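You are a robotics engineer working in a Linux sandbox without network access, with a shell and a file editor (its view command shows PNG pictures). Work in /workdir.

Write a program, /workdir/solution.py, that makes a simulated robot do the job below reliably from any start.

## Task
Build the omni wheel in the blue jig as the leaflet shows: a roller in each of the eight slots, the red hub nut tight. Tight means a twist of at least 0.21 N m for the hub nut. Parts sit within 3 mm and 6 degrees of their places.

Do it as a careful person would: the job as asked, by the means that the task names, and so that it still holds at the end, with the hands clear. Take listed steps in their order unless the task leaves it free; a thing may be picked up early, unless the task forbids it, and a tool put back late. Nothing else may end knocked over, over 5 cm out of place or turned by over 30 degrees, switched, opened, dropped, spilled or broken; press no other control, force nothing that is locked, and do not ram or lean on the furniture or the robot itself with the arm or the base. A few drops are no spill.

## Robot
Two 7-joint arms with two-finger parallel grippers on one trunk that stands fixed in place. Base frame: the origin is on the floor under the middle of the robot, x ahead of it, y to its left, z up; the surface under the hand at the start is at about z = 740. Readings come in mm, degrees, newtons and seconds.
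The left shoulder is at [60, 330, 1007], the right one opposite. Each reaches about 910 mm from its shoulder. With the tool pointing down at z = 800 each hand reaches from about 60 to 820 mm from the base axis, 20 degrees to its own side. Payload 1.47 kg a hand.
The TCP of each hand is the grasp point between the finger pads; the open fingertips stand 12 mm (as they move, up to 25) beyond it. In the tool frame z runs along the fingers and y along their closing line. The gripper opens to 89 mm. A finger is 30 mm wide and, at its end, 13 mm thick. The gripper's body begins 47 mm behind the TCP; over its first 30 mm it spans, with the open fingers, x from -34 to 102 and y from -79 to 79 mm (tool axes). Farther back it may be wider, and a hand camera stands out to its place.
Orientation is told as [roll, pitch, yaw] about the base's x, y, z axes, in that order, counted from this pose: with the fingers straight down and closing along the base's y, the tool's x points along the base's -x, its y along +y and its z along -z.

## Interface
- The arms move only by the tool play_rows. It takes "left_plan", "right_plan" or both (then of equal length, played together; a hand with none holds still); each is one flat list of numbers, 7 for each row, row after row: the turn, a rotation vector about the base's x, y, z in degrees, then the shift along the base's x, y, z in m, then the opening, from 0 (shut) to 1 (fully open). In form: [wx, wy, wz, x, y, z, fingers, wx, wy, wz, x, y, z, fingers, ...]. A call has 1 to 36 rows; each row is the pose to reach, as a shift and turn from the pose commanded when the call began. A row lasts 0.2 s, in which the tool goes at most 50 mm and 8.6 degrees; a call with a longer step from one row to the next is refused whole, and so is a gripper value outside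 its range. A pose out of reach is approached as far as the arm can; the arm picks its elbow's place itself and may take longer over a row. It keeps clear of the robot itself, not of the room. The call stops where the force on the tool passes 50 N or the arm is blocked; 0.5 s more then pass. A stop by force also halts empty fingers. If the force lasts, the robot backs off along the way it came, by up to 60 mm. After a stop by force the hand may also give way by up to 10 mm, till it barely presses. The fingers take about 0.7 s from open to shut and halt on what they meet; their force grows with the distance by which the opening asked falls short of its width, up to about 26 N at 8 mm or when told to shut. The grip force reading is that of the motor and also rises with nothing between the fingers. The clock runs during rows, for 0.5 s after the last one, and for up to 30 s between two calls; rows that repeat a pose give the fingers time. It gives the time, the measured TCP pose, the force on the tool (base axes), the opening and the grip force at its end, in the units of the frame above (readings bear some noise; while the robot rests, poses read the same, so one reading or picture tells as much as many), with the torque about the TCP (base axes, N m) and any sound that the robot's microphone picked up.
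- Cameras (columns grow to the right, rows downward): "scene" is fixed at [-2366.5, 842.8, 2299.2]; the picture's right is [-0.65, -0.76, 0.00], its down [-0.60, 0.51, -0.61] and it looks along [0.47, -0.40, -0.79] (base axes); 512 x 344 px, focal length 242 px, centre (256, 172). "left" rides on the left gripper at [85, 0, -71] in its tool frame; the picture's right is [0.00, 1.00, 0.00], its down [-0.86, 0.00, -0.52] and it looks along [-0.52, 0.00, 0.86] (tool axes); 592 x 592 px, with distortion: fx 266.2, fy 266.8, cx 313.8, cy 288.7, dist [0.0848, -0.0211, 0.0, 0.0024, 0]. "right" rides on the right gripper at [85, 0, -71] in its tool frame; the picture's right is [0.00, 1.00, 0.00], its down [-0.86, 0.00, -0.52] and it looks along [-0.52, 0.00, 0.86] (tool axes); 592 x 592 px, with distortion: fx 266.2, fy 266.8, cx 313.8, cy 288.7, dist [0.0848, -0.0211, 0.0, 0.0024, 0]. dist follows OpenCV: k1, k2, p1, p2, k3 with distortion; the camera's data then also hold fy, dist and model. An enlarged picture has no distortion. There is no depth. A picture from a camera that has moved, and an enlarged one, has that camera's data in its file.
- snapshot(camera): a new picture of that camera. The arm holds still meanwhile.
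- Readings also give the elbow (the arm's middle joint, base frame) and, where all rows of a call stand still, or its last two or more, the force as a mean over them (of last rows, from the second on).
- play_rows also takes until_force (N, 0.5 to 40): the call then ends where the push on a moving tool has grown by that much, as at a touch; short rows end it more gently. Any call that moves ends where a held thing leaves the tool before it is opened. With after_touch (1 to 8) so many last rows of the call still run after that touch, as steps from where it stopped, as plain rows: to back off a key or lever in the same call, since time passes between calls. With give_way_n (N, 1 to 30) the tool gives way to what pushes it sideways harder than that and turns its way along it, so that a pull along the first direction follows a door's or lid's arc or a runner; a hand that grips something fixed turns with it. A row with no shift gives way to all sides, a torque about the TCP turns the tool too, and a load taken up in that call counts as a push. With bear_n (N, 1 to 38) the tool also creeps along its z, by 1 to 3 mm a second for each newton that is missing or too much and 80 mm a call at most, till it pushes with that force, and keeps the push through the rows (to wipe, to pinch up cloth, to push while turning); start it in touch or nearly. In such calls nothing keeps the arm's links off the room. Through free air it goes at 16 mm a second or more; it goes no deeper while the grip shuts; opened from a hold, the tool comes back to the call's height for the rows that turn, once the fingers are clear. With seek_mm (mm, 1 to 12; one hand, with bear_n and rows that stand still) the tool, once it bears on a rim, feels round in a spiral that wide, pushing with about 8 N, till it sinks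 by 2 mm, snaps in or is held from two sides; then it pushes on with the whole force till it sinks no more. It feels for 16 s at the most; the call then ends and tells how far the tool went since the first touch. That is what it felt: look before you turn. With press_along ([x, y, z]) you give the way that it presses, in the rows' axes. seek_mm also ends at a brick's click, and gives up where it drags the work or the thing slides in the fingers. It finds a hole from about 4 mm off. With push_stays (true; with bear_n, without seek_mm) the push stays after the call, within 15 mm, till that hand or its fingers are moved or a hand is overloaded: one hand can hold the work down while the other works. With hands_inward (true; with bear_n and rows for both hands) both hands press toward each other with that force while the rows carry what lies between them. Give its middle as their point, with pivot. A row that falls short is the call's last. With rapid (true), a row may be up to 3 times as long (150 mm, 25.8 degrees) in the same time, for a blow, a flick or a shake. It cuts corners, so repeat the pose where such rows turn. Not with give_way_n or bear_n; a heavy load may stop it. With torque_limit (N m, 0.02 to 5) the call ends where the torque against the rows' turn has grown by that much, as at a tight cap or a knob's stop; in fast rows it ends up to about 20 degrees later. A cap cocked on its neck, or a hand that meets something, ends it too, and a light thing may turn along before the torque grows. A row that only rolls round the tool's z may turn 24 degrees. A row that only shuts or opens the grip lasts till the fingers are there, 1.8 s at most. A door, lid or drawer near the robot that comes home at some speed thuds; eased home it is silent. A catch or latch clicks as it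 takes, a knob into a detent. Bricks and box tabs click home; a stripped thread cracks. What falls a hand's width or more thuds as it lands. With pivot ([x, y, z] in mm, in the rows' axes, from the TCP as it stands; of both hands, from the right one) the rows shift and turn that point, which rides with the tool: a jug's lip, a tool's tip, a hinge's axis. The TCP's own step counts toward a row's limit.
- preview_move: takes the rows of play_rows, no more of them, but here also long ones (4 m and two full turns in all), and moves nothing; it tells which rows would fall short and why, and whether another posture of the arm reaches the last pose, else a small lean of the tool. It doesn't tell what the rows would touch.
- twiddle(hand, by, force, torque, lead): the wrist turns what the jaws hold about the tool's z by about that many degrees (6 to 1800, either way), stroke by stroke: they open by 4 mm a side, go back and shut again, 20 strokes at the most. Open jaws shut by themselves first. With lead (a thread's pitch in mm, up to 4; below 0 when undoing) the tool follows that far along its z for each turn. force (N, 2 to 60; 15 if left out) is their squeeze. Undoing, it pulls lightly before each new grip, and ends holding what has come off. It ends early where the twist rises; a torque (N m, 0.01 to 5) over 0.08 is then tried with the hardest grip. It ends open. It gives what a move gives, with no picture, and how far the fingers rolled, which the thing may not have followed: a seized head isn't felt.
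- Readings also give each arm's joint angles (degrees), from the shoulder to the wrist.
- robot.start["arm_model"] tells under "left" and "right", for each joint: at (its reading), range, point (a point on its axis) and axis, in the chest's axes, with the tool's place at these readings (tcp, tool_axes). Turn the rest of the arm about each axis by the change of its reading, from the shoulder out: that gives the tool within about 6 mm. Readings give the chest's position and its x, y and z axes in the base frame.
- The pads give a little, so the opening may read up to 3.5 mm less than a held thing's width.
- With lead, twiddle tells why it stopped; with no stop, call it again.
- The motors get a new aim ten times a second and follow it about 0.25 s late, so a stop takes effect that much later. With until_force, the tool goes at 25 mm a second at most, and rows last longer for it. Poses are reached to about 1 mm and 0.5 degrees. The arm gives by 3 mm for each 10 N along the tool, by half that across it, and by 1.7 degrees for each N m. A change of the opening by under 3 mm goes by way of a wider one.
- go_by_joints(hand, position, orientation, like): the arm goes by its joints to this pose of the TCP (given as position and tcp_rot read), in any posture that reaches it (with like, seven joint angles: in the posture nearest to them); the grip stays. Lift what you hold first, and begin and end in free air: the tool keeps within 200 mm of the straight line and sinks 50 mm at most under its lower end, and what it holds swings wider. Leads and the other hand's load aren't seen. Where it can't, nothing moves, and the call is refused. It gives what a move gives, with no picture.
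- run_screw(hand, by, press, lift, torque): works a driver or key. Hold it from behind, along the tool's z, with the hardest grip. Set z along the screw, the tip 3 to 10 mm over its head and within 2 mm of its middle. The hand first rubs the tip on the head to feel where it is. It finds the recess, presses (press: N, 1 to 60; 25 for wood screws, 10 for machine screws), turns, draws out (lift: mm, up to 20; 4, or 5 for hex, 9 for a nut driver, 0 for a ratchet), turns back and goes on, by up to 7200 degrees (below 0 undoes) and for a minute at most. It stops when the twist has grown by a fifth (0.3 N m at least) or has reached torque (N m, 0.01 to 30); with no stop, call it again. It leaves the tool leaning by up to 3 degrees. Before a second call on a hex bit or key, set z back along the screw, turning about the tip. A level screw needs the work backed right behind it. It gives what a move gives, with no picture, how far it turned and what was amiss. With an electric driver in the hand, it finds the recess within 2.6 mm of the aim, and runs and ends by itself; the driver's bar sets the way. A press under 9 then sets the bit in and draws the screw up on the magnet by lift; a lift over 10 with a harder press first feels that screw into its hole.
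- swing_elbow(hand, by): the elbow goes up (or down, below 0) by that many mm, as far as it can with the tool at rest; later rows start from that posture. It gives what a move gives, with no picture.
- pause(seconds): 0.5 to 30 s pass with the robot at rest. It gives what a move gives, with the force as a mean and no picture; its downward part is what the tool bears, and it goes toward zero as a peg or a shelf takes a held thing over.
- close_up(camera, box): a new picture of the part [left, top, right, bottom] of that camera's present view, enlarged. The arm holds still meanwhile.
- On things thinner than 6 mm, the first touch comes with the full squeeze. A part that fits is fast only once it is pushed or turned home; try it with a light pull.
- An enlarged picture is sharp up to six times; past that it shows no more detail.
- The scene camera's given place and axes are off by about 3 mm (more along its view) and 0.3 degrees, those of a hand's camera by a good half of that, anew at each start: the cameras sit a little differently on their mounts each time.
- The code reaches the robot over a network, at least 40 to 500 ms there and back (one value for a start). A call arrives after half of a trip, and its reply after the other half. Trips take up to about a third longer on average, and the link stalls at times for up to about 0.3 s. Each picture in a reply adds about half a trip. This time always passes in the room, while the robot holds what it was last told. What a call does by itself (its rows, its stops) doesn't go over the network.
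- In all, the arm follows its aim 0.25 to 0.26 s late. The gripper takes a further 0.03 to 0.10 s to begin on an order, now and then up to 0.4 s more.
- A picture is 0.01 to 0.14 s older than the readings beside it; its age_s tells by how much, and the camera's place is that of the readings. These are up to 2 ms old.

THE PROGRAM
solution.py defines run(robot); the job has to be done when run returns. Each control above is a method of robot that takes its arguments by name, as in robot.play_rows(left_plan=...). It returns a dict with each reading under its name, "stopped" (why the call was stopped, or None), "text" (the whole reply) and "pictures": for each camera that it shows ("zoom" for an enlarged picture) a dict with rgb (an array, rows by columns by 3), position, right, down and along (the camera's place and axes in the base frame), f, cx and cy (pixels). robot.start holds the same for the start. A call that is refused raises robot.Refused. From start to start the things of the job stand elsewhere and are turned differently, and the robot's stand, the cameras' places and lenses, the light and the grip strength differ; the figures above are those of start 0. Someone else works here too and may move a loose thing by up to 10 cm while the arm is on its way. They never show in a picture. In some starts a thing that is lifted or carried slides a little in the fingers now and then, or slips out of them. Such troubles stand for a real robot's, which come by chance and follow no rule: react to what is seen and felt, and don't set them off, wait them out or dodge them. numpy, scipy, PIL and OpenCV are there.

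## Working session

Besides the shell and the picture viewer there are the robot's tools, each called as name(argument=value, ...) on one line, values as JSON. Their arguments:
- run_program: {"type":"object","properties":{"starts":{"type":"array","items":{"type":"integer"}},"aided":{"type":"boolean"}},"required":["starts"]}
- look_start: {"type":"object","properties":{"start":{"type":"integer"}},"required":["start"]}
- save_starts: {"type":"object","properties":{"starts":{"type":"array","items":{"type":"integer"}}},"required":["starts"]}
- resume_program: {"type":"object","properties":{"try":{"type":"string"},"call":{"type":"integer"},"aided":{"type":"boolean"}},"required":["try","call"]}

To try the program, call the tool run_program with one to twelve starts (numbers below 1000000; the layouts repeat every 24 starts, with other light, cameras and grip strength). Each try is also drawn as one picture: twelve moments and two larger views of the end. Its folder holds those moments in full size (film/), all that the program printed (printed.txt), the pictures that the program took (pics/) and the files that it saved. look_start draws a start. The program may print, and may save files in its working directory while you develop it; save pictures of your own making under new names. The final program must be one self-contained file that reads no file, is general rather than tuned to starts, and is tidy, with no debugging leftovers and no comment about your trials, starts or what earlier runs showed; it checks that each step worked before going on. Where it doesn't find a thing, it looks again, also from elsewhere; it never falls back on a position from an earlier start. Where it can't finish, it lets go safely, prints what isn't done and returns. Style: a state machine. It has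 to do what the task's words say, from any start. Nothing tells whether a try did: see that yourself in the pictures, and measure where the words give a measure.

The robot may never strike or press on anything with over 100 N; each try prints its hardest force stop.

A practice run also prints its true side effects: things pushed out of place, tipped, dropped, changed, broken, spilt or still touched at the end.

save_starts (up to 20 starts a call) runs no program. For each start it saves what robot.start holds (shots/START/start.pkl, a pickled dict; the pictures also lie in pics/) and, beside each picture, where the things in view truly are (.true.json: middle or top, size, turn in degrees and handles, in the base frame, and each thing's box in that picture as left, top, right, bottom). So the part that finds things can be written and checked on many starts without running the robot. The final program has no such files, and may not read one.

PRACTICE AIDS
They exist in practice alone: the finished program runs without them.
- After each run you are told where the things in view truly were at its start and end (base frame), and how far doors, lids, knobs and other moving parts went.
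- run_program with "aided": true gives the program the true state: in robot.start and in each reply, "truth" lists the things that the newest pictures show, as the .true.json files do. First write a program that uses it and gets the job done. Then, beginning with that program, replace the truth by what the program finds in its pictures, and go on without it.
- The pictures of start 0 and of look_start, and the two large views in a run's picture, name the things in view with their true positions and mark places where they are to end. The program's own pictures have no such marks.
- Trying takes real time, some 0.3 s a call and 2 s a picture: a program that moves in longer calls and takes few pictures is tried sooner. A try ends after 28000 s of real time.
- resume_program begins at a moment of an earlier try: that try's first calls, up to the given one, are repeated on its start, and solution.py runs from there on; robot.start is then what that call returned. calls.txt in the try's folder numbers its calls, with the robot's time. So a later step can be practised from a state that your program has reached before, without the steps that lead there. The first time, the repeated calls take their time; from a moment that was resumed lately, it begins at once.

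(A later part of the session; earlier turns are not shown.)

```bash
cd /workdir; cat dev/p4_hand.py
```

```text
# ---------------------------------------------------------------- the arms

class Trouble(Exception):
    """A step did not work; the job takes stock and tries again."""


class Room:
    """What the hands must keep clear of: the leaflet, and the tops of the things on the bench."""
    UNKNOWN_TOP = TABLE + 50.0

    def __init__(self):
        self.leaflet = None
        self.tops = self.padded_tops = np.full(BenchMap.GRID.shape[:2], TABLE + JIG_TOP + STUD_TOP - FOOT)

    def set_tops(self, tops):
        self.tops, self.padded_tops = tops, maximum_filter(tops, 11)

    def highest(self, centre, radius):
        window = BenchMap.window(centre, radius)
        near = np.linalg.norm(BenchMap.GRID[window][..., :2] - centre[:2], axis=-1) <= radius
        return self.tops[window][near].max(initial=self.UNKNOWN_TOP)

    def meets_leaflet(self, points, margin):
        if self.leaflet is None:
            return points[..., 0] > 860 + 0.3 * (points[..., 2] - TABLE) - margin
        x, y, z = np.moveaxis(to_local(self.leaflet, points), -1, 0)
        slope = np.arctan2(LEAFLET_TOP, LEAFLET_DEPTH / 2)
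        return ((x * np.sin(slope) - z * np.cos(slope) > -margin)
                & (np.abs(y) < LEAFLET_HALF + 20 + margin) & (z < LEAFLET_TOP + margin))

    def hidden_by_leaflet(self, eye, point):
        return self.leaflet is not None and self.meets_leaflet(np.linspace(eye, point[:3], 80), 0.0).any()

    def near_leaflet(self, p, width, margin):
        tips = lattice([-15, 15], [-width / 2 - 13, width / 2 + 13], [-finger_length(width)])
        return self.meets_leaflet(to_base(p, np.vstack([tips, BODY_POINTS])), margin).any()

    def lets(self, p, width):
        """Whether a hand in this pose keeps off the leaflet, and its body over all other things."""
        body = to_base(p, BODY_POINTS)
        return np.all(body[:, 2] > self.padded_tops[BenchMap.cells(body)] + 4) and not self.near_leaflet(p, width, 12.0)

    def intrusion(self, p, width):
        """How deep the fingers would reach into the table or into things; below 0 if they are clear."""
        points = to_base(p, finger_points(width))
        return np.max(self.tops[BenchMap.cells(points)] - points[:, 2])


class Load:
    """A part in the fingers, which grip it at a width; hold is its pose in the hand's frame."""

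    def __init__(self, shape, hold, width):
        self.shape, self.hold, self.width = shape, hold, width

    def bottom(self, hand_pose):
        part = compose(hand_pose, self.hold)
        return part[2] - self.shape.radius * (1.0 if self.shape is ROLLER else np.sin(np.radians(tilt_of(part))))

    def underside(self, hand_pose):
        """The height at which the load or the fingers would meet the table."""
        return min(self.bottom(hand_pose), to_base(hand_pose, finger_points(self.width))[:, 2].min() - 0.5)

    def level_pitch(self):
        """The pitch of the hand at which the load stands upright."""
        if self.shape is not ROLLER:
            x, _, z = axes_of(self.hold)[:, 2]
            return -np.degrees(np.arctan2(x, z))
        x, y, z = axes_of(self.hold)[:, 1]
        return 0.0 if abs(y) > 0.8 else wrap(np.degrees(np.arctan2(z, x)), 180.0)


class Hand:
    """One arm with its gripper and camera. Yaws count on through whole turns of the wrist."""
    OPEN = 89.0
    SPAN, WRIST_ASIDE, WRIST_BACK = 648.8, 76.0, 246.8
    CLEAR_HEIGHT = TABLE + 92.0
    POSTURE = [20.0, 0.0, 0.0, 100.0, 0.0, 70.0, -150.0]

    def __init__(self, robot, name, room):
        self.robot, self.name, self.room = robot, name, room
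        self.side = 1 if name == "left" else -1
        self.shoulder = np.add(robot.start["arm_model"][name]["point"][0], robot.start["chest position"])
        self.lens = robot.start["pictures"][name]
        self.mount, self.jig, self.load = np.zeros(6), None, None
        self.read(robot.start)
        self.rebase()
        self.opening = min(self.OPEN, self.width + 0.5)
        self.eye = to_local(self.pose, self.lens["position"])
        self.eye_axes = axes_of(self.pose).T @ np.c_[self.lens["right"], self.lens["down"], self.lens["along"]]

    # ---- readings

    def read(self, reply):
        self.reply = reply
        self.width = reply[self.name + "_width"]
        self.force = np.array(reply[self.name + "_contact_force"])
        p = pose(*reply[self.name + "_position"], *reply[self.name + "_tcp_rot"])
        twist = reply[self.name + "_joint angles"][6] + 180
        p[5] += 360 * round((self.bearing(p) + self.side * twist - p[5]) / 360)
        self.pose = p

    def rebase(self):
        """Takes the measured pose as the one last commanded."""
        self.aim, self.doubt = self.pose.copy(), 0.25

    # ---- reach

    def bearing(self, p):
        return np.degrees(np.arctan2(p[1] - self.shoulder[1], p[0] - self.shoulder[0]))

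    def twist(self, p):
        """How far the wrist is from the end of its turn, from 0 to 360."""
        return (self.side * (p[5] - self.bearing(p))) % 360

    def wound(self, p):
        return np.r_[p[:5], self.bearing(p) + self.side * self.twist(p)]

    def slack(self, p):
        """How much farther the arm could stretch in this pose."""
        x, y, z = to_local(p, self.shoulder)
        return self.SPAN - np.hypot(np.hypot(x, y) - self.WRIST_ASIDE, z - self.WRIST_BACK)

    def can_take(self, p, width, slack=6.0):
        return self.slack(p) > slack and 20 < self.twist(p) < 340 and self.room.lets(p, width)

    # ---- moving

    def play(self, poses, **options):
        """Plays rows through the poses. Returns why the call was stopped, or None."""
        rows, start = [], axes_of(self.aim).T
        for p in poses:
            turn = Rotation.from_matrix(axes_of(p) @ start).as_rotvec(degrees=True)
            rows += [*turn, *(p[:3] - self.aim[:3]) / 1000, self.opening / self.OPEN]
        reply = self.robot.play_rows(**{self.name + "_plan": [float(v) for v in rows]}, **options)
        self.doubt += (0.006 * np.abs(poses[-1] - self.aim).max()) ** 2
        self.read(reply)
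        error = self.pose - poses[-1]
        error[3:] = wrap(error[3:])
        trace(self, poses[-1], error, reply, options)  # DBG
        if reply["stopped"] or "bear_n" in options or np.abs(error).max() > 3.5:
            self.rebase()
        else:
            trust = self.doubt / (self.doubt + 0.12)
            self.aim, self.doubt = poses[-1] + trust * error, self.doubt * (1 - trust) + 0.005
        return reply["stopped"]

    def follow(self, path, pace=36.0):
        """Runs along a path of poses in free air, easing in and out."""
        steps = np.abs(np.diff(path, axis=0))
        cost = np.maximum(np.linalg.norm(steps[:, :3], axis=1) / pace, steps[:, 3:].sum(axis=1) / 8.0)
        marks = np.r_[0, np.cumsum(cost + 1e-6)]
        legs = int(np.ceil(max(marks[-1] / 30, steps[:, 3:].sum() / 170, 1)))
        turned = np.r_[0, np.cumsum(cost / 30 + steps[:, 3:].sum(axis=1) / 170 + 1e-6)]
        while np.diff(np.interp(np.linspace(0, turned[-1], legs + 1), turned, marks)).max() > 30:
            legs += 1
        ends = np.interp(np.linspace(0, turned[-1], legs + 1), turned, marks)
        for begin, end in zip(ends, ends[1:]):
            speeds = np.r_[0.5, np.ones(max(0, int(np.ceil(end - begin - 1.35)))), 0.6, 0.25, 0, 0]
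            at = begin + (end - begin) * np.cumsum(speeds) / speeds.sum()
            poses = np.array([np.interp(at, marks, column) for column in path.T]).T
            stopped = self.play(poses)
            if stopped or np.abs(self.pose - poses[-1]).max() > 6:
                raise Trouble(f"the {self.name} arm did not get through: {stopped or 'it fell short'}")

    def near(self, p):
        """The same pose, with its yaw counted like the wrist's present one."""
        return np.r_[p[:5], self.aim[5] + wrap(p[5] - self.aim[5])]

    def move(self, goal, pace=36.0):
        self.follow(np.array([self.aim, self.near(goal)]), pace)

    def feel(self, goal, force=4.0, pace=2.5):
        """Moves slowly and stops at a touch. Returns whether something was touched."""
        goal = self.near(goal)
        span = max(np.linalg.norm(goal[:3] - self.aim[:3]) / pace, np.abs(goal[3:] - self.aim[3:]).sum() / 5)
        rows = np.linspace(self.aim, goal, min(33, int(span)) + 2)[1:]
        return bool(self.play(np.r_[rows, rows[-1:]], until_force=force))

    def seek(self, force):
        """Bears down on a rim and feels round it for the hole."""
        self.play(np.array([self.aim] * 3), bear_n=force, seek_mm=3.0, press_along=[0.0, 0.0, -1.0])

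    def lift_needed(self, p):
        """How far the hand must rise from a pose to pass over what is below; a load is carried low."""
        tips = to_base(p, finger_points(18.0))
        if self.load is None:
            return max(self.CLEAR_HEIGHT, self.room.highest(p, 60.0) + 10) - tips[:, 2].min()
        part = compose(p, self.load.hold)
        return 7.0 + max(self.room.highest(to_base(p, [0, 0, -25]), 28.0) - tips[:, 2].min(),
                         self.room.highest(part, self.load.shape.radius + 6) - self.load.bottom(p))

    def travel(self, goal):
        """Goes up, over everything on the bench and down to the goal, round the leaflet."""
        goal = self.wound(goal)
        if apart(self.aim, goal) < 12 and np.abs(goal[3:] - self.aim[3:]).max() < 12:
            return self.follow(np.array([self.aim, goal]))
        way = np.linspace(self.aim, goal, 60)
        way[:, 2] += [max(0.0, self.lift_needed(p)) for p in way]
        inward = -np.array([heading(self.bearing(p)) for p in way])
        radii = np.array([apart(p, self.shoulder) for p in way])
        way[:, :3] -= np.maximum(0, np.linspace(*np.minimum(radii[[0, -1]], 560), 60) - radii)[:, None] * inward
        back = np.zeros(len(way))
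        for k in range(1, len(way) - 1):
            while back[k] < 200 and not self.passes(way[k] + pose(*back[k] * inward[k])):
                back[k] += 3
        ramp = np.minimum(1, np.minimum(np.arange(60), np.arange(60)[::-1]) / 5)
        way[:, :3] += np.maximum(back, uniform_filter1d(maximum_filter1d(back, 9), 7) * ramp)[:, None] * inward
        heights = way[:, 2] + [max(0.0, self.lift_needed(p)) for p in way]
        distances = np.linalg.norm(way[:, None, :2] - way[None, :, :2], axis=-1)
        way[:, 2] = np.max(heights - 0.7 * np.maximum(distances - 10, 0), axis=1)
        self.follow(np.vstack([self.aim, way, goal]), 30.0 if self.load else 36.0)

    def passes(self, p):
        return self.slack(p) > 4 and not self.room.near_leaflet(p, max(self.width, self.opening), 8.0)

    def take_posture(self, p):
        """Goes, high over the bench, to a pose with the elbow up and the wrist unwound."""
        try:
            self.read(self.robot.go_by_joints(hand=self.name, position=[float(v) for v in p[:3]],
                                              orientation=[float(wrap(v)) for v in p[3:]], like=self.POSTURE))
            self.rebase()
        except self.robot.Refused:
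            self.travel(p)

    def set_opening(self, width):
        self.opening = float(np.clip(width, 0, self.OPEN))
        self.play(np.array([self.aim] * 3))

    def rise(self, height):
        self.move(raised(self.aim, height), 20.0)

    def park(self):
        place = pose(*(self.shoulder + 560 * heading(38.0 * self.side))[:2], 1000.0)
        place[5] = self.bearing(place) + self.side * np.clip(self.twist(self.pose), 90, 270)
        if apart(self.pose, place) > 20:
            self.travel(place)
        self.settle()

    def settled(self):
        """Whether the arm is in its usual posture, with the upper arm forward and the elbow up."""
        swing, lean, roll = self.reply[self.name + "_joint angles"][:3]
        return -40 < swing < 95 and lean > 3 and abs(roll) < 65

    def settle(self):
        if not self.settled():
            self.take_posture(self.aim)

    # ---- gripping

    def holds(self):
        return self.load is not None and -5.5 < self.width - self.load.width < 2.5

    def take(self, load, grasp, height):
        """Goes down to a grasp pose, slowly from a height, and shuts the fingers on a part."""
        part = compose(grasp, load.hold)
        slope = axes_of(part)[:, 2] if load.shape in (LOWER, UPPER) else np.array([0.0, 0.0, 1.0])
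        self.move(grasp + pose(*height * slope), 12.0)
        if self.feel(grasp, 5.0, 4.0) and self.pose[2] > grasp[2] + 2.5:
            raise Trouble(f"the fingers met something on the way to the {load.shape.name}")
        self.load, load.hold = load, compose(inverse(self.pose), part)
        self.set_opening(0)
        if not self.holds():
            raise Trouble(f"the fingers did not close on the {load.shape.name}")

    def release(self, gap):
        """Opens the fingers by a gap on each side of the load."""
        self.set_opening(self.load.width + 2 * gap)
        self.load = None

    def measure_load(self, picture=None):
        """Finds in a picture how the load sits in the fingers, where it may have slid."""
        shape, hold = self.load.shape, self.load.hold
        if not self.holds():
            raise Trouble(f"the {shape.name} has left the fingers")
        top = to_base(compose(self.pose, hold), [0, 0, shape.top])
        view = self.view_from(pose(), picture or self.close_up(top, shape.radius + 12))
        spread = [1.5, 0.4, 1.5, 1.0, 2.0, 1.0] if shape is ROLLER else [2.0, 0.6, 2.0, 2.0, 2.0, 2.0]
        found, quality = fit(view, shape, hold, spread, reaches=(2.5, 1.6, 1.0, 0.6))
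        if quality < 0.75:
            tips = pose(z=5 - finger_length(self.load.width))
            spins = [pose()] if shape is ROLLER else turned(pose(), np.arange(-0.5, 0.5, 1 / 9) * shape.period)
            swung = [compose(compose(tips + pose(pitch=angle), hold - tips), spin)
                     for angle in np.arange(-18.0, 19.0, 3.0) for spin in spins]
            slides = lattice(np.arange(-10, 10.1, 1.0), [0], np.arange(-26 if shape is LOWER else -12, 6.1, 1.0))
            slid = fit(view, shape, search(view, shape, swung, slides, blur=0.7), spread)
            dbg('slid?', round(quality, 2), slid)  # DBG
            found, quality = max((found, quality), slid, key=lambda f: f[1])
        dbg('load', shape.name, hold, '->', found, round(quality, 2))  # DBG
        keep(view, [(shape, found)], 'load')  # DBG
        if quality < 0.4:
            raise Trouble(f"the {shape.name} cannot be made out in the fingers")
        self.load.hold = found

    # ---- looking

    def view_from(self, p, picture):
        """A picture as seen with the hand in a pose; the arm's readings place it better than its own data."""
        axes = axes_of(p) @ self.eye_axes
        return View(picture, to_base(p, self.eye), axes, self.mount, [(Fingers(self.width), p)])

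    def view_of(self, picture):
        view = self.view_from(self.pose.copy(), picture)
        if self.load is not None:
            view.blockers.append((self.load.shape, compose(self.pose, self.load.hold)))
        return view

    def snapshot(self):
        return self.view_of(self.robot.snapshot(camera=self.name)["pictures"][self.name])

    def close_up(self, point, half):
        """An enlarged picture that covers a ball around a point."""
        wide = self.view_from(pose(), self.lens)
        local = to_local(self.pose, point[:3])
        ring = wide.project(local + half * np.r_[wide.axes.T[:2], -wide.axes.T[:2]])
        size = wide.rgb.shape[0]
        edge = int(np.clip(np.ptp(ring, axis=0).max(), size / 6, size))
        left, top = np.clip(ring.mean(axis=0) - edge / 2, 0, size - edge).astype(int)
        box = [int(left), int(top), int(left + edge), int(top + edge)]
        return self.robot.close_up(camera=self.name, box=box)["pictures"]["zoom"]

    def look(self, point, half):
        return self.view_of(self.close_up(point, half))

    def viewpoints(self, point, distance, slants=(6.0, 28.0)):
        """Poses from which the camera sees a point: for each yaw, the one that leans least."""
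        found = []
        outward = self.bearing(point)
        for twist, slant in itertools.product(np.arange(30.0, 331.0, 30.0), slants):
            for lean in (0.0, 8.0, 16.0, 24.0, 32.0):
                axes = (Rotation.from_rotvec(-lean * heading(outward + 90), degrees=True).as_matrix()
                        @ axes_of(pose(yaw=outward + self.side * twist)))
                sight = np.array([np.sin(np.radians(slant)), 0, -np.cos(np.radians(slant))])
                p = pose_of(point[:3] - axes @ (self.eye + distance * sight), axes)
                if p[2] > TABLE + 100 and self.can_take(p, self.opening, 10.0):
                    found.append(self.wound(p))
                    break
        return found

    def effort(self, p):
        """A rough measure of how long the way to a pose is."""
        way = self.wound(p) - self.aim
        return np.linalg.norm(way[:3]) / 36 + np.abs(way[3:]).sum() / 8

    def best_viewpoint(self, point, distance):
        """The pose from which the camera sees a point from as nearly above as the arm allows, or None."""
        def slant(p):
            eye = to_base(p, self.eye)
            return np.degrees(np.arctan2(apart(eye, point), eye[2] - point[2]))

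        options = self.viewpoints(point, distance) or self.viewpoints(point, distance + 90, (6.0, 28.0, 36.0))
        return min(options, key=lambda p: slant(p) + 0.7 * self.effort(p), default=None)
```

```bash
cd /workdir; cat dev/p5_bench.py
```

```text
# ---------------------------------------------------------------- what is known of the bench

FLAT = np.array([3.0, 3.0, 0.3, 0.0, 0.0, 3.0])
LOOSE = np.array([3.0, 3.0, 2.5, 0.0, 0.0, 3.0])
FREE = np.array([3.0, 3.0, 3.0, 3.0, 3.0, 3.0])
ASKEW = np.array([5.0, 5.0, 8.0, 10.0, 10.0, 10.0])


def identify(view, shape, guess, reach, spread=FLAT, blockers=()):
    """Looks for an upright thing near a guess. Returns its pose and how well it matches."""
    turns = np.arange(-6.0, 6.1, 2.0) if shape in (JIG, RACK) else np.arange(0.0, shape.period, 5.0)
    rough = search(view, shape, turned(guess, turns), grid_of(reach, 1.5), blockers, blur=0.9)
    return fit(view, shape, rough, spread, blockers, (2.5, 1.6, 1.0, 0.6))


def along_sight(eye, place, top, other_top):
    """Where a thing of another height stands, if its top is seen in the same direction."""
    share = (top - other_top) / (eye[2] - place[2] - top)
    return place + pose(*share * (place[:2] - eye[:2]))


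def roller_near(view, seat, blockers, reach=2.0):
    """Looks for an upright roller near a seat. Returns its pose and how well it matches."""
    rough = search(view, ROLLER, [seat], grid_of(reach, 0.7), blockers)
    return fit(view, ROLLER, rough, [1.5, 1.5, 0.3, 1.5, 0.0, 2.0], blockers)


def lies_flat(part):
    return part[2] < TABLE + 3 and tilt_of(part) < 3


def axis_of(shape, part):
    return axes_of(part)[:, 1 if shape is ROLLER else 2]


def alike(shape, a, b):
    return np.linalg.norm(a[:3] - b[:3]) < 6 and axis_of(shape, a) @ axis_of(shape, b) > 0.97


class Bench:
    """Where the things of the job were last seen.

    wheel, cover and nut are the poses of the lower plate, the upper plate and the nut once they
    are built in; until then they are among the loose parts. Rollers are those in the racks; one
    that has strayed from there is a loose part.
    """
    SURE = {JIG: 0.6, LOWER: 0.45, UPPER: 0.5, NUT: 0.45, RACK: 0.5, ROLLER: 0.55}

    def __init__(self, room):
        self.room = room
        self.jig = self.wheel = self.cover = self.nut = None
        self.filled = set()
        self.forget()

    def forget(self):
        self.loose, self.racks, self.rollers = {}, [], []
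        self.bare = np.zeros(BenchMap.GRID.shape[:2], bool)

    def seated_rollers(self):
        return [(ROLLER, wheel_seat(self.wheel, slot)) for slot in self.filled]

    def things(self):
        known = [(JIG, self.jig), (LOWER, self.wheel), (UPPER, self.cover), (NUT, self.nut), *self.loose.items()]
        known += [(RACK, p) for p in self.racks] + [(ROLLER, p) for p in self.rollers]
        return [(shape, p) for shape, p in known if p is not None] + self.seated_rollers()

    def around(self, place):
        """The things that may hide a part at a place, but for a roller that is right there."""
        return [(shape, p) for shape, p in self.things()
                if 8.0 * (shape is ROLLER) <= np.linalg.norm(p[:3] - place[:3]) < shape.radius + 90]

    def needed(self):
        """The part that is to be built in next."""
        if self.wheel is None:
            return LOWER
        if self.cover is None:
            return ROLLER if len(self.filled) < 8 else UPPER
        return NUT if self.nut is None else None

    def lacks(self, shape):
        return {JIG: self.jig is None,
                RACK: len(self.racks) < 2 and len(self.filled) < 8,
                ROLLER: len(self.filled) + len(self.rollers) < 8,
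                LOWER: self.wheel is None, UPPER: self.cover is None, NUT: self.nut is None,
                None: False}[shape] and shape not in self.loose

    def lies_ready(self, shape):
        """Whether a loose part can be taken in the way in which it is built in."""
        part = self.loose[shape]
        if shape is not ROLLER:
            return lies_flat(part)
        return part[3] < 14 and self.room.intrusion(roller_grasp(part, roller_hold(0.0), (0, 0, 0)), 20.0) < -0.5

    def taken(self, place):
        """Whether a thing that is already known lies there."""
        offsets = [np.abs(to_local(rack, place[:3])[:2]) for rack in self.racks]
        return (any(np.all(offset < [RACK_HALF + 10, RACK_SIDE + 5]) for offset in offsets)
                or any(apart(place, p) < 25 for shape, p in self.things() if shape is not ROLLER))

    def scan(self, hand, view):
        """Checks, each in a close-up, what might be one of the lacking things in a wide view."""
        chart = BenchMap(view, 10.0)
        self.bare |= chart.bare()
        for kinds in ((JIG,), (RACK,), (LOWER, UPPER), (NUT,)):
            for guess in chart.candidates(kinds[0]) if any(map(self.lacks, kinds)) else ():
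                slant = np.degrees(np.arctan2(apart(guess, view.eye), view.eye[2] - TABLE))
                if (not any(map(self.lacks, kinds)) or guess[0] > 920 or slant > 52 or self.taken(guess)
                        or self.room.hidden_by_leaflet(view.eye, guess)):
                    continue
                close = hand.look(raised(guess, kinds[0].top), kinds[0].radius + 18)
                fits = [(shape, *identify(close, shape, along_sight(view.eye, guess, kinds[0].top, shape.top),
                                          12.0, LOOSE)) for shape in kinds]
                shape, found, quality = max(fits, key=lambda f: f[2] * (abs(f[1][2] - TABLE) < 7))
                dbg('scan', hand.name, shape.name, guess[:2], found, [round(f[2], 2) for f in fits])  # DBG
                keep(close, [(shape, found)], 'scan')  # DBG
                if quality > self.SURE[shape] and abs(found[2] - TABLE) < 7 and self.lacks(shape):
                    self.note(shape, found, close, chart.white)
        self.chart_tops()

    def note(self, shape, found, view, white):
        place = np.r_[found[:2], TABLE, found[3:]]
        if shape is JIG:
            self.jig = place
        elif shape is not RACK:
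            self.loose[shape] = place
        else:
            self.racks.append(place)
            self.rollers += [rack_seat(place, index) for index in range(len(RACK_SEATS))
                             if tyre_darkness(view, rack_seat(found, index), white, [(RACK, found)]) > 0.5]

    def suspects(self, view, shape):
        """The places in a wide view where a part might lie askew."""
        chart = BenchMap(view, 12.0)
        chart.valid &= ~self.room.meets_leaflet(chart.points, 5.0) & (np.abs(chart.points[..., 0] - 700) < 215)
        rays = unit(chart.points - view.eye)
        for other, p in self.things():
            if other is ROLLER:
                chart.valid &= np.linalg.norm(np.cross(rays, p[:3] - view.eye), axis=-1) > ROLLER.radius + 1
        return chart.candidates(shape)

    def has_room_for(self, shape, p):
        """Whether a part could be there, without being inside the table or another thing."""
        points = to_base(p, shape.body)
        inside = [other.contains(to_local(q, points)) for other, q in self.things()]
        return np.mean(np.any([points[:, 2] < TABLE - 1, *inside], axis=0)) < 0.35

    def make_out(self, view, shape, place, reach):
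        """Notes a loose part if a view shows it near a place, however it lies."""
        guesses, fits = [], []
        for p in locate(view, shape, place, reach):
            if len(guesses) < 14 and not any(alike(shape, p, other) for other in guesses):
                guesses.append(p)
                fits.append(fit(view, shape, p, ASKEW, reaches=(3.0, 2.5, 1.6, 1.0)))
        fits = sorted((f for f in fits if self.has_room_for(shape, f[0])), key=lambda f: -f[1])[:3]
        fits = [fit(view, shape, p, ASKEW, self.around(p)) for p, _ in fits]
        dbg('make_out', shape.name, place[:2], [(p, round(q, 2)) for p, q in fits])  # DBG
        stash(view, shape, place, reach, self)  # DBG
        found, quality = max(fits, key=lambda f: f[1], default=(None, 0.0))
        if quality > self.SURE[shape] and self.has_room_for(shape, found):
            keep(view, [(shape, found)], 'made')  # DBG
            if shape is ROLLER:
                found = roller_along(found, axis_of(shape, found))
            elif lies_flat(found):
                found = pose(*found[:2], TABLE, yaw=found[5])
            self.loose[shape] = found
            self.chart_tops()

    def lift(self, shape):
        """Notes that a loose part has left its place."""
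        place = self.loose.pop(shape)
        self.bare |= np.linalg.norm(BenchMap.GRID[..., :2] - place[:2], axis=-1) < shape.radius + 10
        self.chart_tops()

    def chart_tops(self):
        """Tells the room how high things stand; what is neither known nor bare counts as tall."""
        if self.jig is None:
            return
        tops = np.full(self.bare.shape, TABLE)
        for shape, p in self.things():
            window = BenchMap.window(p, 1.2 * max(shape.radius, BOARD_HALF * (shape is JIG)))
            levels = np.arange(TABLE + 0.4, p[2] + shape.height + shape.radius * np.sin(np.radians(tilt_of(p))), 1.0)
            columns = BenchMap.GRID[window][:, :, None] + lattice([0], [0], levels)
            inside = shape.contains(to_local(p, columns))
            tops[window] = np.maximum(tops[window], np.max(inside * (levels + 0.6), axis=-1))
        unknown = ~self.bare & ~maximum_filter(tops > TABLE, 7)
        unknown = cv2.morphologyEx(unknown.astype(np.uint8), cv2.MORPH_OPEN, np.ones((9, 9)))
        self.room.set_tops(np.where(maximum_filter(unknown, 5), np.maximum(tops, Room.UNKNOWN_TOP), tops))

    def free_spots(self, radius, near):
        """Places on bare table, the nearest first."""
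        free = (self.room.tops <= TABLE).astype(np.uint8)
        clearance = cv2.distanceTransform(free, cv2.DIST_L2, 5) * BenchMap.STEP
        spots = lattice(np.arange(540.0, 780.0, 12), np.arange(-480.0, 480.0, 12), [TABLE], [0], [0], [0])
        spots = spots[(clearance[BenchMap.cells(spots)] > radius) & ~self.room.meets_leaflet(spots[:, :3], radius)]
        return sorted(spots, key=lambda spot: apart(spot, near))


# ---------------------------------------------------------------- planning grasps

HOVER = 42.0
LEANS = np.arange(0.0, 37.0, 6.0)
MOST_LEAN = 42.0


class Grasp(typing.NamedTuple):
    """A hand's pose on a part, with the part's width there and the opening to come with."""
    hand: Hand
    pose: np.ndarray
    width: float
    opening: float


def reachable(hand, p, width):
    return hand.can_take(p, width) and hand.can_take(raised(p, HOVER), width)


def upright_grasp(shape, part, yaw, pitch):
    """The hand's pose on a plate or the nut; a leaning hand has the part near its lower corner."""
    side = -1.0 if pitch < 0 else 1.0
    corner = side * (15.0 if pitch == 0 else 8.0) * heading(yaw) + [0, 0, shape.grip_height]
    facing = pose(pitch=pitch, yaw=yaw)
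    facing[:3] = corner - to_base(facing, [15.0 * side, 0, -finger_length(shape.grip_width)])
    return compose(pose_of(part[:3], tipped_to(axes_of(part)[:, 2])), facing)


def plan_grasp(hands, shape, part, leans, target=None):
    """The least leaning grasp of a plate or the nut; None if there is none.

    With a target, the hand must be able to set the part there, with some freedom to turn it.
    """
    width = shape.grip_width + 16
    for lean in leans:
        options = []
        for hand, pitch in itertools.product(hands, sorted({lean, -lean})):
            if target is not None and sum(reachable(hand, upright_grasp(shape, target, yaw, pitch), width)
                                          for yaw in np.arange(0.0, 360.0, 15.0)) < 7:
                continue
            for yaw in np.arange(0.0, 360.0, 10.0):
                p = upright_grasp(shape, part, yaw, pitch)
                if reachable(hand, p, width) and (shape is not NUT or hand.room.intrusion(p, width + 3) < 0):
                    options.append(Grasp(hand, p, shape.grip_width, width))
        if options:
            return min(options, key=lambda g: g.hand.effort(g.pose) + abs(g.hand.twist(g.pose) - 180) / 8 + tilt_of(g.pose))
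    return None


def plan_rim_grasp(hands, shape, part):
    """A grasp across the rim of a roller or the nut; None if there is none.

    The best is one from which the hand, by leaning, can set the part down upright.
    """
    axis, middle = axis_of(shape, part), to_base(part, [0, 0, shape.top / 2])
    width, room, options = shape.rim_width, hands[0].room, []
    for yaw in np.degrees(np.arctan2(axis[1], axis[0])) + np.arange(0.0, 360.0, 15.0):
        skew = abs(axis @ heading(yaw + 90))
        for pitch, along, deep in itertools.product(np.arange(-36.0, 37.0, 9.0), np.arange(-9.0, 10.0, 3.0),
                                                    (1.5, 3.0, 4.5, 7.0)) if skew < 0.6 else ():
            p = pose(pitch=pitch, yaw=yaw)
            p[:3] = middle - to_base(p, [along, 0, deep - finger_length(width)])
            tightness = max(room.intrusion(p, width + 3), room.intrusion(p, width + 10))
            if tightness < -0.6:
                load = Load(shape, compose(inverse(p), part), width)
                level = pose(pitch=load.level_pitch())
                cost = (4 * max(0.0, abs(level[4]) - MOST_LEAN) + 15 * max(0.0, load.bottom(level) - load.underside(level))
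                        + 40 * skew + 10 * max(0.0, 4.5 - deep) + 8 * max(0.0, tightness + 1.5)
                        + (abs(pitch) + abs(level[4]) + abs(along)) / 4)
                options += [(cost + hand.effort(p) / 4 + abs(hand.twist(p) - 180) / 30, hand, p) for hand in hands]
    options.sort(key=lambda option: option[0])
    return next((Grasp(hand, p, width, width + 10) for _, hand, p in options if reachable(hand, p, width + 10)), None)


def handiest(hand, poses):
    """Of the poses that a hand can take with its load, the most convenient; None if there is none."""
    poses = [p for p in poses if reachable(hand, p, hand.load.width + 12)]
    return min(poses, key=lambda p: hand.effort(p) + abs(hand.twist(p) - 180) / 6, default=None)


def resting_pose(hand, spot, pitch):
    """The hand's pose, at a pitch, that sets its load down on a spot; None if there is none."""
    load, poses = hand.load, []
    for yaw in np.arange(0.0, 360.0, 15.0):
        p = pose(pitch=pitch, yaw=yaw)
        p[:2] = spot[:2] - compose(p, load.hold)[:2]
        p[2] = TABLE - load.underside(p)
        along_edge = load.shape is not ROLLER or abs(axes_of(compose(p, load.hold))[1, 1]) < 0.45
        poses += [p] if along_edge else []
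    return handiest(hand, poses)


def roller_hold(lean):
    """Where in the fingers a roller must sit, so that they clear its seat at this lean."""
    shift = np.clip(lean, -8.0, 8.0)
    depth = (3.8 + (15 - abs(shift)) * np.sin(np.radians(abs(lean)))) / np.cos(np.radians(lean))
    return pose(x=shift, z=-finger_length(ROLLER.grip_width) - depth)


def roller_grasp(seat, hold, stance):
    """The hand's pose for a roller in a seat; the stance is (turn, roll, pitch)."""
    turn, roll, pitch = stance
    hand = compose(compose(pose(*seat[:3], yaw=seat[5] + turn), pose(roll=roll)), pose(pitch=pitch))
    return compose(hand, pose(*-hold[:3]))


def roller_stances(hand, seat, lean, most_roll):
    """The gentlest stance, for each way round, in which a hand reaches a seat."""
    hold, found = roller_hold(lean), []
    tries = sorted(itertools.product(np.arange(-most_roll, most_roll + 1, 2.0), np.linspace(0, lean, 1 + int(abs(lean) / 4))),
                   key=lambda t: 5 * abs(t[0]) + abs(t[1]))
    for turn in (0.0, 180.0):
        for roll, pitch in tries:
            if reachable(hand, roller_grasp(seat, hold, (turn, roll, pitch)), 22.0):
                found.append((turn, roll, pitch))
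                break
    return found


class Transfer:
    """One roller's way from where it is to a slot, with the stances at both ends."""
    LEANS = (0.0, 8.0, 12.0, 16.0, 20.0, 24.0)

    def __init__(self, hand, source, slot, lean, taking, setting):
        self.hand, self.source, self.slot = hand, source, slot
        self.hold, self.taking, self.setting = roller_hold(lean), taking, setting

    @classmethod
    def plan(cls, hand, sources, slots, wheel):
        """The easiest transfer from one of the sources to one of the slots; None if there is none."""
        for size in cls.LEANS:
            options = []
            for lean in {size, -size}:
                ends = [(slot, stance, hand.wound(roller_grasp(wheel_seat(wheel, slot), roller_hold(lean), stance)))
                        for slot in slots for stance in roller_stances(hand, wheel_seat(wheel, slot), lean, 2)]
                for source in sources if ends else ():
                    for taking in roller_stances(hand, source, lean, 2 + 2 * int(size / 12)):
                        start = hand.wound(roller_grasp(source, roller_hold(lean), taking))
                        for slot, setting, end in ends:
                            cost = (hand.effort(start) + abs(end[5] - start[5]) / 6 - hand.side * -source[1] / 10
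                                    + 6 * (abs(taking[1]) + abs(setting[1])))
                            options.append((cost, cls(hand, source, slot, lean, taking, setting)))
            if options:
                return min(options, key=lambda option: option[0])[1]
        return None
```

```bash
cd /workdir; sed -n 1,290p dev/p6_job.py
```

```text
# ---------------------------------------------------------------- the job

State = enum.Enum("State", "SURVEY CALIBRATE INSPECT SEARCH TIDY TAKE_LOWER SET_LOWER TAKE_ROLLER SET_ROLLER "
                           "TAKE_UPPER SET_UPPER TAKE_NUT START_NUT TIGHTEN LOOSEN CHECK_NUT RECOVER LEAVE END")


class Job:
    """The state machine. Each state is a method that returns the next state."""
    MOST_TROUBLES = 10
    VANTAGES = [pose(540, 170, 1080, 0, -10, 10), pose(610, 40, 1020, 0, 0, -10), pose(610, 380, 1020, 0, 0, 30),
                pose(660, 200, 980, 0, -5, 90), pose(560, 100, 980, 0, 0, 150)]
    THREAD_PITCH, TWIST, TEST_TWIST = 1.75, 0.32, 0.26

    def __init__(self, robot):
        self.robot, self.room = robot, Room()
        self.hands = [Hand(robot, name, self.room) for name in ("left", "right")]
        self.bench = Bench(self.room)
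        self.hand = self.hands[0]
        self.transfer = self.lost_at = None
        self.inspected = self.tight = False
        self.troubles = 0

    def run(self):
        state = State.SURVEY
        while state is not State.END:
            dbg('STATE', state.name, CALLS[0])  # DBG
            try:
                self.bench.chart_tops()
                state = getattr(self, state.name.lower())()
            except (Trouble, self.robot.Refused) as trouble:
                print(f"{state.name}: {trouble}")
                dbg('TROUBLE', trouble)  # DBG
                self.troubles += 1
                state = State.END if self.troubles > self.MOST_TROUBLES + 3 else State.RECOVER
        undone = self.undone()
        print("Not done: " + ", ".join(undone) if undone else "The wheel is built and its nut is tight.")

    def undone(self):
        bench = self.bench
        steps = [("the lower plate", bench.wheel is not None),
                 (f"{8 - len(bench.filled)} of the rollers", len(bench.filled) == 8),
                 ("the upper plate", bench.cover is not None), ("the hub nut", bench.nut is not None),
                 ("tightening the nut", self.tight)]
        return [name for name, done in steps if not done]

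    def next_step(self):
        bench, shape = self.bench, self.bench.needed()
        if any(hand.jig is None for hand in self.hands):
            return State.CALIBRATE
        if shape is not ROLLER and bench.lacks(shape):
            return State.SEARCH
        if shape in bench.loose and not bench.lies_ready(shape):
            return State.TIDY
        if bench.wheel is not None and not self.inspected:
            return State.INSPECT
        if bench.lacks(shape):
            return State.SEARCH
        return {LOWER: State.TAKE_LOWER, ROLLER: State.TAKE_ROLLER, UPPER: State.TAKE_UPPER, NUT: State.TAKE_NUT,
                None: State.LEAVE if self.tight else State.TIGHTEN}[shape]

    def use(self, hand):
        """Clears the bench for one hand."""
        for other in self.hands:
            if other is not hand or not hand.settled():
                other.park()
        self.hand = hand
        return hand

    def nearest_hand(self, place):
        return max(self.hands, key=lambda hand: hand.slack(pose(*place[:2], TABLE + 80)) + 8 * (hand is self.hand))

    # ---- looking round

    def look_down_on(self, place, distance):
        """Brings a camera over a place. Returns its hand; None if the place is out of reach."""
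        hand = self.use(self.nearest_hand(place))
        hand.opening = Hand.OPEN
        viewpoint = hand.best_viewpoint(place, distance)
        if viewpoint is None:
            return None
        hand.travel(viewpoint)
        return hand

    def look_round(self):
        """Yields wide views of the bench from one place after another, each with its hand."""
        if self.lost_at is not None and self.look_down_on(self.lost_at, 270.0):
            yield self.hand, self.hand.snapshot()
        for vantage, hand in itertools.product(self.VANTAGES[1:] + self.VANTAGES[:1], self.hands):
            self.use(hand).opening = Hand.OPEN
            hand.travel(vantage * [1, hand.side, 1, 1, 1, hand.side])
            yield hand, hand.snapshot()

    def survey(self):
        bench = self.bench
        for hand in self.hands:
            vantage = self.VANTAGES[0] * [1, hand.side, 1, 1, 1, hand.side]
            hand.opening = Hand.OPEN
            if hand.pose[2] < TABLE + 220:
                hand.travel(vantage)
                hand.settle()
            else:
                hand.take_posture(vantage)
        views = [hand.snapshot() for hand in self.hands]
        leaflet = find_leaflet([BenchMap(view, 1.0) for view in views])
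        self.room.leaflet = self.room.leaflet if leaflet is None else leaflet
        dbg('leaflet', leaflet)  # DBG
        bench.forget()
        self.inspected = False
        for hand, view in zip(self.hands, views):
            bench.scan(hand, view)
        more = self.look_round()
        while bench.lacks(JIG):
            sight = next(more, None)
            if sight is None:
                raise Trouble("the jig is not found")
            bench.scan(*sight)
        return self.next_step()

    def calibrate(self):
        """Each hand looks at the jig from several sides, to learn how its camera is mounted."""
        jig = self.bench.jig
        hand = self.use(min((hand for hand in self.hands if hand.jig is None), key=lambda h: h.slack(raised(jig, 80))))
        top = raised(jig, JIG_TOP)
        options = hand.viewpoints(top, 175.0) or hand.viewpoints(top, 260.0)
        sightings = []
        for k in np.linspace(0, len(options) - 1, 4).astype(int) if options else ():
            hand.travel(options[k])
            view = hand.look(top, 36.0)
            found, quality = identify(view, JIG, jig, 9.0, LOOSE)
            if quality > Bench.SURE[JIG]:
                sightings.append((view, found))
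        if len(sightings) < 3:
            raise Trouble(f"the {hand.name} camera does not make out the jig")
        found, mount, quality = fit_mount(sightings, JIG, jig, [5, 5, 0.05, 0, 0, 3])
        dbg('calibrate', hand.name, found, mount, quality)  # DBG
        if quality < 0.6:
            raise Trouble(f"the {hand.name} camera's views of the jig disagree")
        hand.jig, hand.mount, self.bench.jig = found, mount, found
        return self.next_step()

    def measure_wheel(self, view, spread=FLAT):
        """Fits the lower plate in the jig, where it has some play."""
        bench, rollers = self.bench, self.bench.seated_rollers()
        guess = np.r_[bench.wheel[:2], TABLE + JIG_TOP - FOOT, 0, 0, bench.wheel[5]]
        guess = search(view, LOWER, turned(guess, np.arange(-4.5, 4.6, 1.5)), grid_of(2.0, 1.0), rollers)
        found, quality = fit(view, LOWER, guess, spread, rollers)
        dbg('wheel', self.hand.name, found, round(quality, 2))  # DBG
        keep(view, [(LOWER, found)], 'wheel')  # DBG
        if quality < 0.4 or abs(found[2] - guess[2]) > 3.0 or tilt_of(found) > 3.0:
            raise Trouble("the lower plate is not seen seated in the jig")
        bench.wheel = found

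    def roller_seated(self, view, slot):
        seat = wheel_seat(self.bench.wheel, slot)
        found, quality = roller_near(view, seat, self.bench.around(seat))
        dbg('seated', slot, to_local(seat, found[:3]), wrap(found[3:] - seat[3:]), round(quality, 2))  # DBG
        keep(view, [(ROLLER, found)], f'seated{slot}')  # DBG
        return quality > 0.55 and np.all(np.abs(to_local(seat, found[:3])[:2]) < [2.0, 2.6])

    def measure_cover(self, view):
        """Whether the upper plate lies on the lower one, slot over slot."""
        bench, target = self.bench, raised(self.bench.wheel, LOWER_TOP)
        rollers = bench.seated_rollers()
        guess = search(view, UPPER, turned(target, np.arange(-4.5, 4.6, 1.5)), grid_of(2.0, 1.0), rollers)
        found, quality = fit(view, UPPER, guess, FREE, rollers)
        dbg('cover', found, target, round(quality, 2))  # DBG
        keep(view, [(UPPER, found)], 'cover')  # DBG
        if quality < 0.45 or abs(found[2] - target[2]) > 2.0 or tilt_of(found) > 2.5:
            return False
        bench.wheel[:2], bench.cover = found[:2], found
        return True

    def inspect(self):
        """Looks at what is built so far."""
        bench, top = self.bench, raised(self.bench.wheel, LOWER_TOP)
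        if not self.look_down_on(top, 170.0):
            raise Trouble("no camera can be brought over the wheel")
        view = self.hand.look(top, 62.0)
        if bench.cover is None:
            self.measure_wheel(view)
            bench.filled = {slot for slot in range(8) if self.roller_seated(view, slot)}
        elif not self.measure_cover(view) and bench.nut is None:
            bench.cover = None
            raise Trouble("the upper plate has left its place")
        self.inspected = True
        return self.next_step()

    def examine(self, shape, place):
        """Looks from nearby whether a part lies, in whatever way, near a place."""
        place, reach = pose(*place[:2], TABLE + 20), 15 + 1.1 * shape.radius
        if self.look_down_on(place, 140 + 2 * shape.radius):
            self.bench.bare |= BenchMap(self.hand.snapshot(), 10.0).bare()
            self.bench.make_out(self.hand.look(place, reach + shape.radius), shape, place, reach)

    def search(self):
        """Looks for the next part from one place after another, and closely at all that might be it."""
        bench, shape, examined = self.bench, self.bench.needed(), []
        likely = [p for p in (self.lost_at, bench.jig) if p is not None]
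        for hand, view in self.look_round():
            bench.scan(hand, view)
            places = bench.suspects(view, shape)[:5]
            for place in likely + places if shape in (LOWER, UPPER) else places + likely:
                if bench.lacks(shape) and all(apart(place, other) > 0.8 * shape.radius for other in examined):
                    examined.append(place)
                    self.examine(shape, place)
            if not bench.lacks(shape):
                return self.next_step()
        raise Trouble(f"the {shape.name} is not found")

    # ---- plates and nut

    def pick(self, shape, grasp):
        """Picks up a loose part, after a last look from just above it."""
        bench, part, hand = self.bench, self.bench.loose[shape], self.use(grasp.hand)
        flat, top = shape is not ROLLER and lies_flat(part), [0, 0, shape.top]
        hand.opening = grasp.opening
        hand.travel(raised(grasp.pose, HOVER))
        view = hand.look(to_base(part, top), shape.radius + 12)
        if flat:
            found, quality = identify(view, shape, part, 7.0)
        else:
            others = [thing for thing in bench.around(part) if thing[1] is not part]
            found, quality = fit(view, shape, part, FREE, others, (2.5, 1.6, 1.0, 0.6))
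        dbg('pick', shape.name, part, found, round(quality, 2))  # DBG
        keep(view, [(shape, found)], 'pick')  # DBG
        if quality < Bench.SURE[shape] - 0.1 * (not flat):
            raise Trouble(f"the {shape.name} is not where it was")
        goal = grasp.pose + pose(*to_base(found, top) - to_base(part, top))
        hand.take(Load(shape, compose(inverse(goal), found), grasp.width), goal, 16.0 if shape is UPPER else 28.0)
        hand.rise(15.0)
        bench.lift(shape)

    def put_down(self):
        """Sets the load on bare table, as upright as can be and where it is easy to take again."""
        hand, shape = self.hand, self.hand.load.shape
        takers = [h for h in self.hands if h.slack(raised(self.bench.jig, 110)) > 0] or self.hands
        spots = [spot for spot in self.bench.free_spots(max(shape.radius + 6, 42.0), hand.pose)
                 if max(h.slack(raised(spot, 110)) for h in takers) > 20]
        level = np.clip(hand.load.level_pitch(), -MOST_LEAN - 6, MOST_LEAN + 6)
        goals = (resting_pose(hand, spot, pitch) for pitch in (level, level / 2, 0.0, level + 12, level - 12)
                 for spot in spots)
        goal = next((goal for goal in goals if goal is not None), None)
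        if goal is None:
            raise Trouble(f"there is no room to set down the {shape.name}")
        hand.travel(raised(goal, 30.0))
        hand.feel(raised(goal, -8.0), 2.5, 3.0)
        place = pose(*compose(hand.pose, hand.load.hold)[:2], TABLE)
        dbg('put down', compose(hand.pose, hand.load.hold))  # DBG
        hand.release(6.0)
        hand.rise(HOVER)
        return place

    def tidy(self):
        """Moves the next part to where it stands upright and within easy reach."""
        shape = self.bench.needed()
        part = self.bench.loose[shape]
        grasp = plan_rim_grasp(self.hands, shape, part) if shape.rim_width else plan_grasp(self.hands, shape, part, LEANS)
        dbg('tidy', shape.name, part, grasp and (grasp[0].name, grasp[1]))  # DBG
        if grasp is None:
            raise Trouble(f"the {shape.name} lies where the fingers cannot take it")
        self.pick(shape, grasp)
        self.hand.measure_load()
        self.lost_at = self.put_down()
        self.examine(shape, self.lost_at)
        return self.next_step()

    def fetch(self, shape, target, leans):
        """Picks up a part with a hand that can bring it to a target. Returns whether there was one."""
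        grasp = plan_grasp(self.hands, shape, self.bench.loose[shape], leans, target)
        dbg('fetch', shape.name, grasp and (grasp[0].name, grasp[1]))  # DBG
        if grasp is not None:
            self.pick(shape, grasp)
        return grasp is not None

    def lower_onto(self, target, turns, hover, entry, seeking):
        """Brings the load down on a target, turned by one of the turns. Returns how far above it that ended.

        The load is measured at the hover height; from the entry height on it may meet something.
        """
        hand = self.hand

        def goal():
            best = handiest(hand, [compose(p, inverse(hand.load.hold)) for p in turned(target, turns)])
            if best is None:
                raise Trouble(f"the {hand.name} hand cannot bring the {hand.load.shape.name} to its place")
            return best

        hand.travel(raised(goal(), hover))
        hand.measure_load()
```

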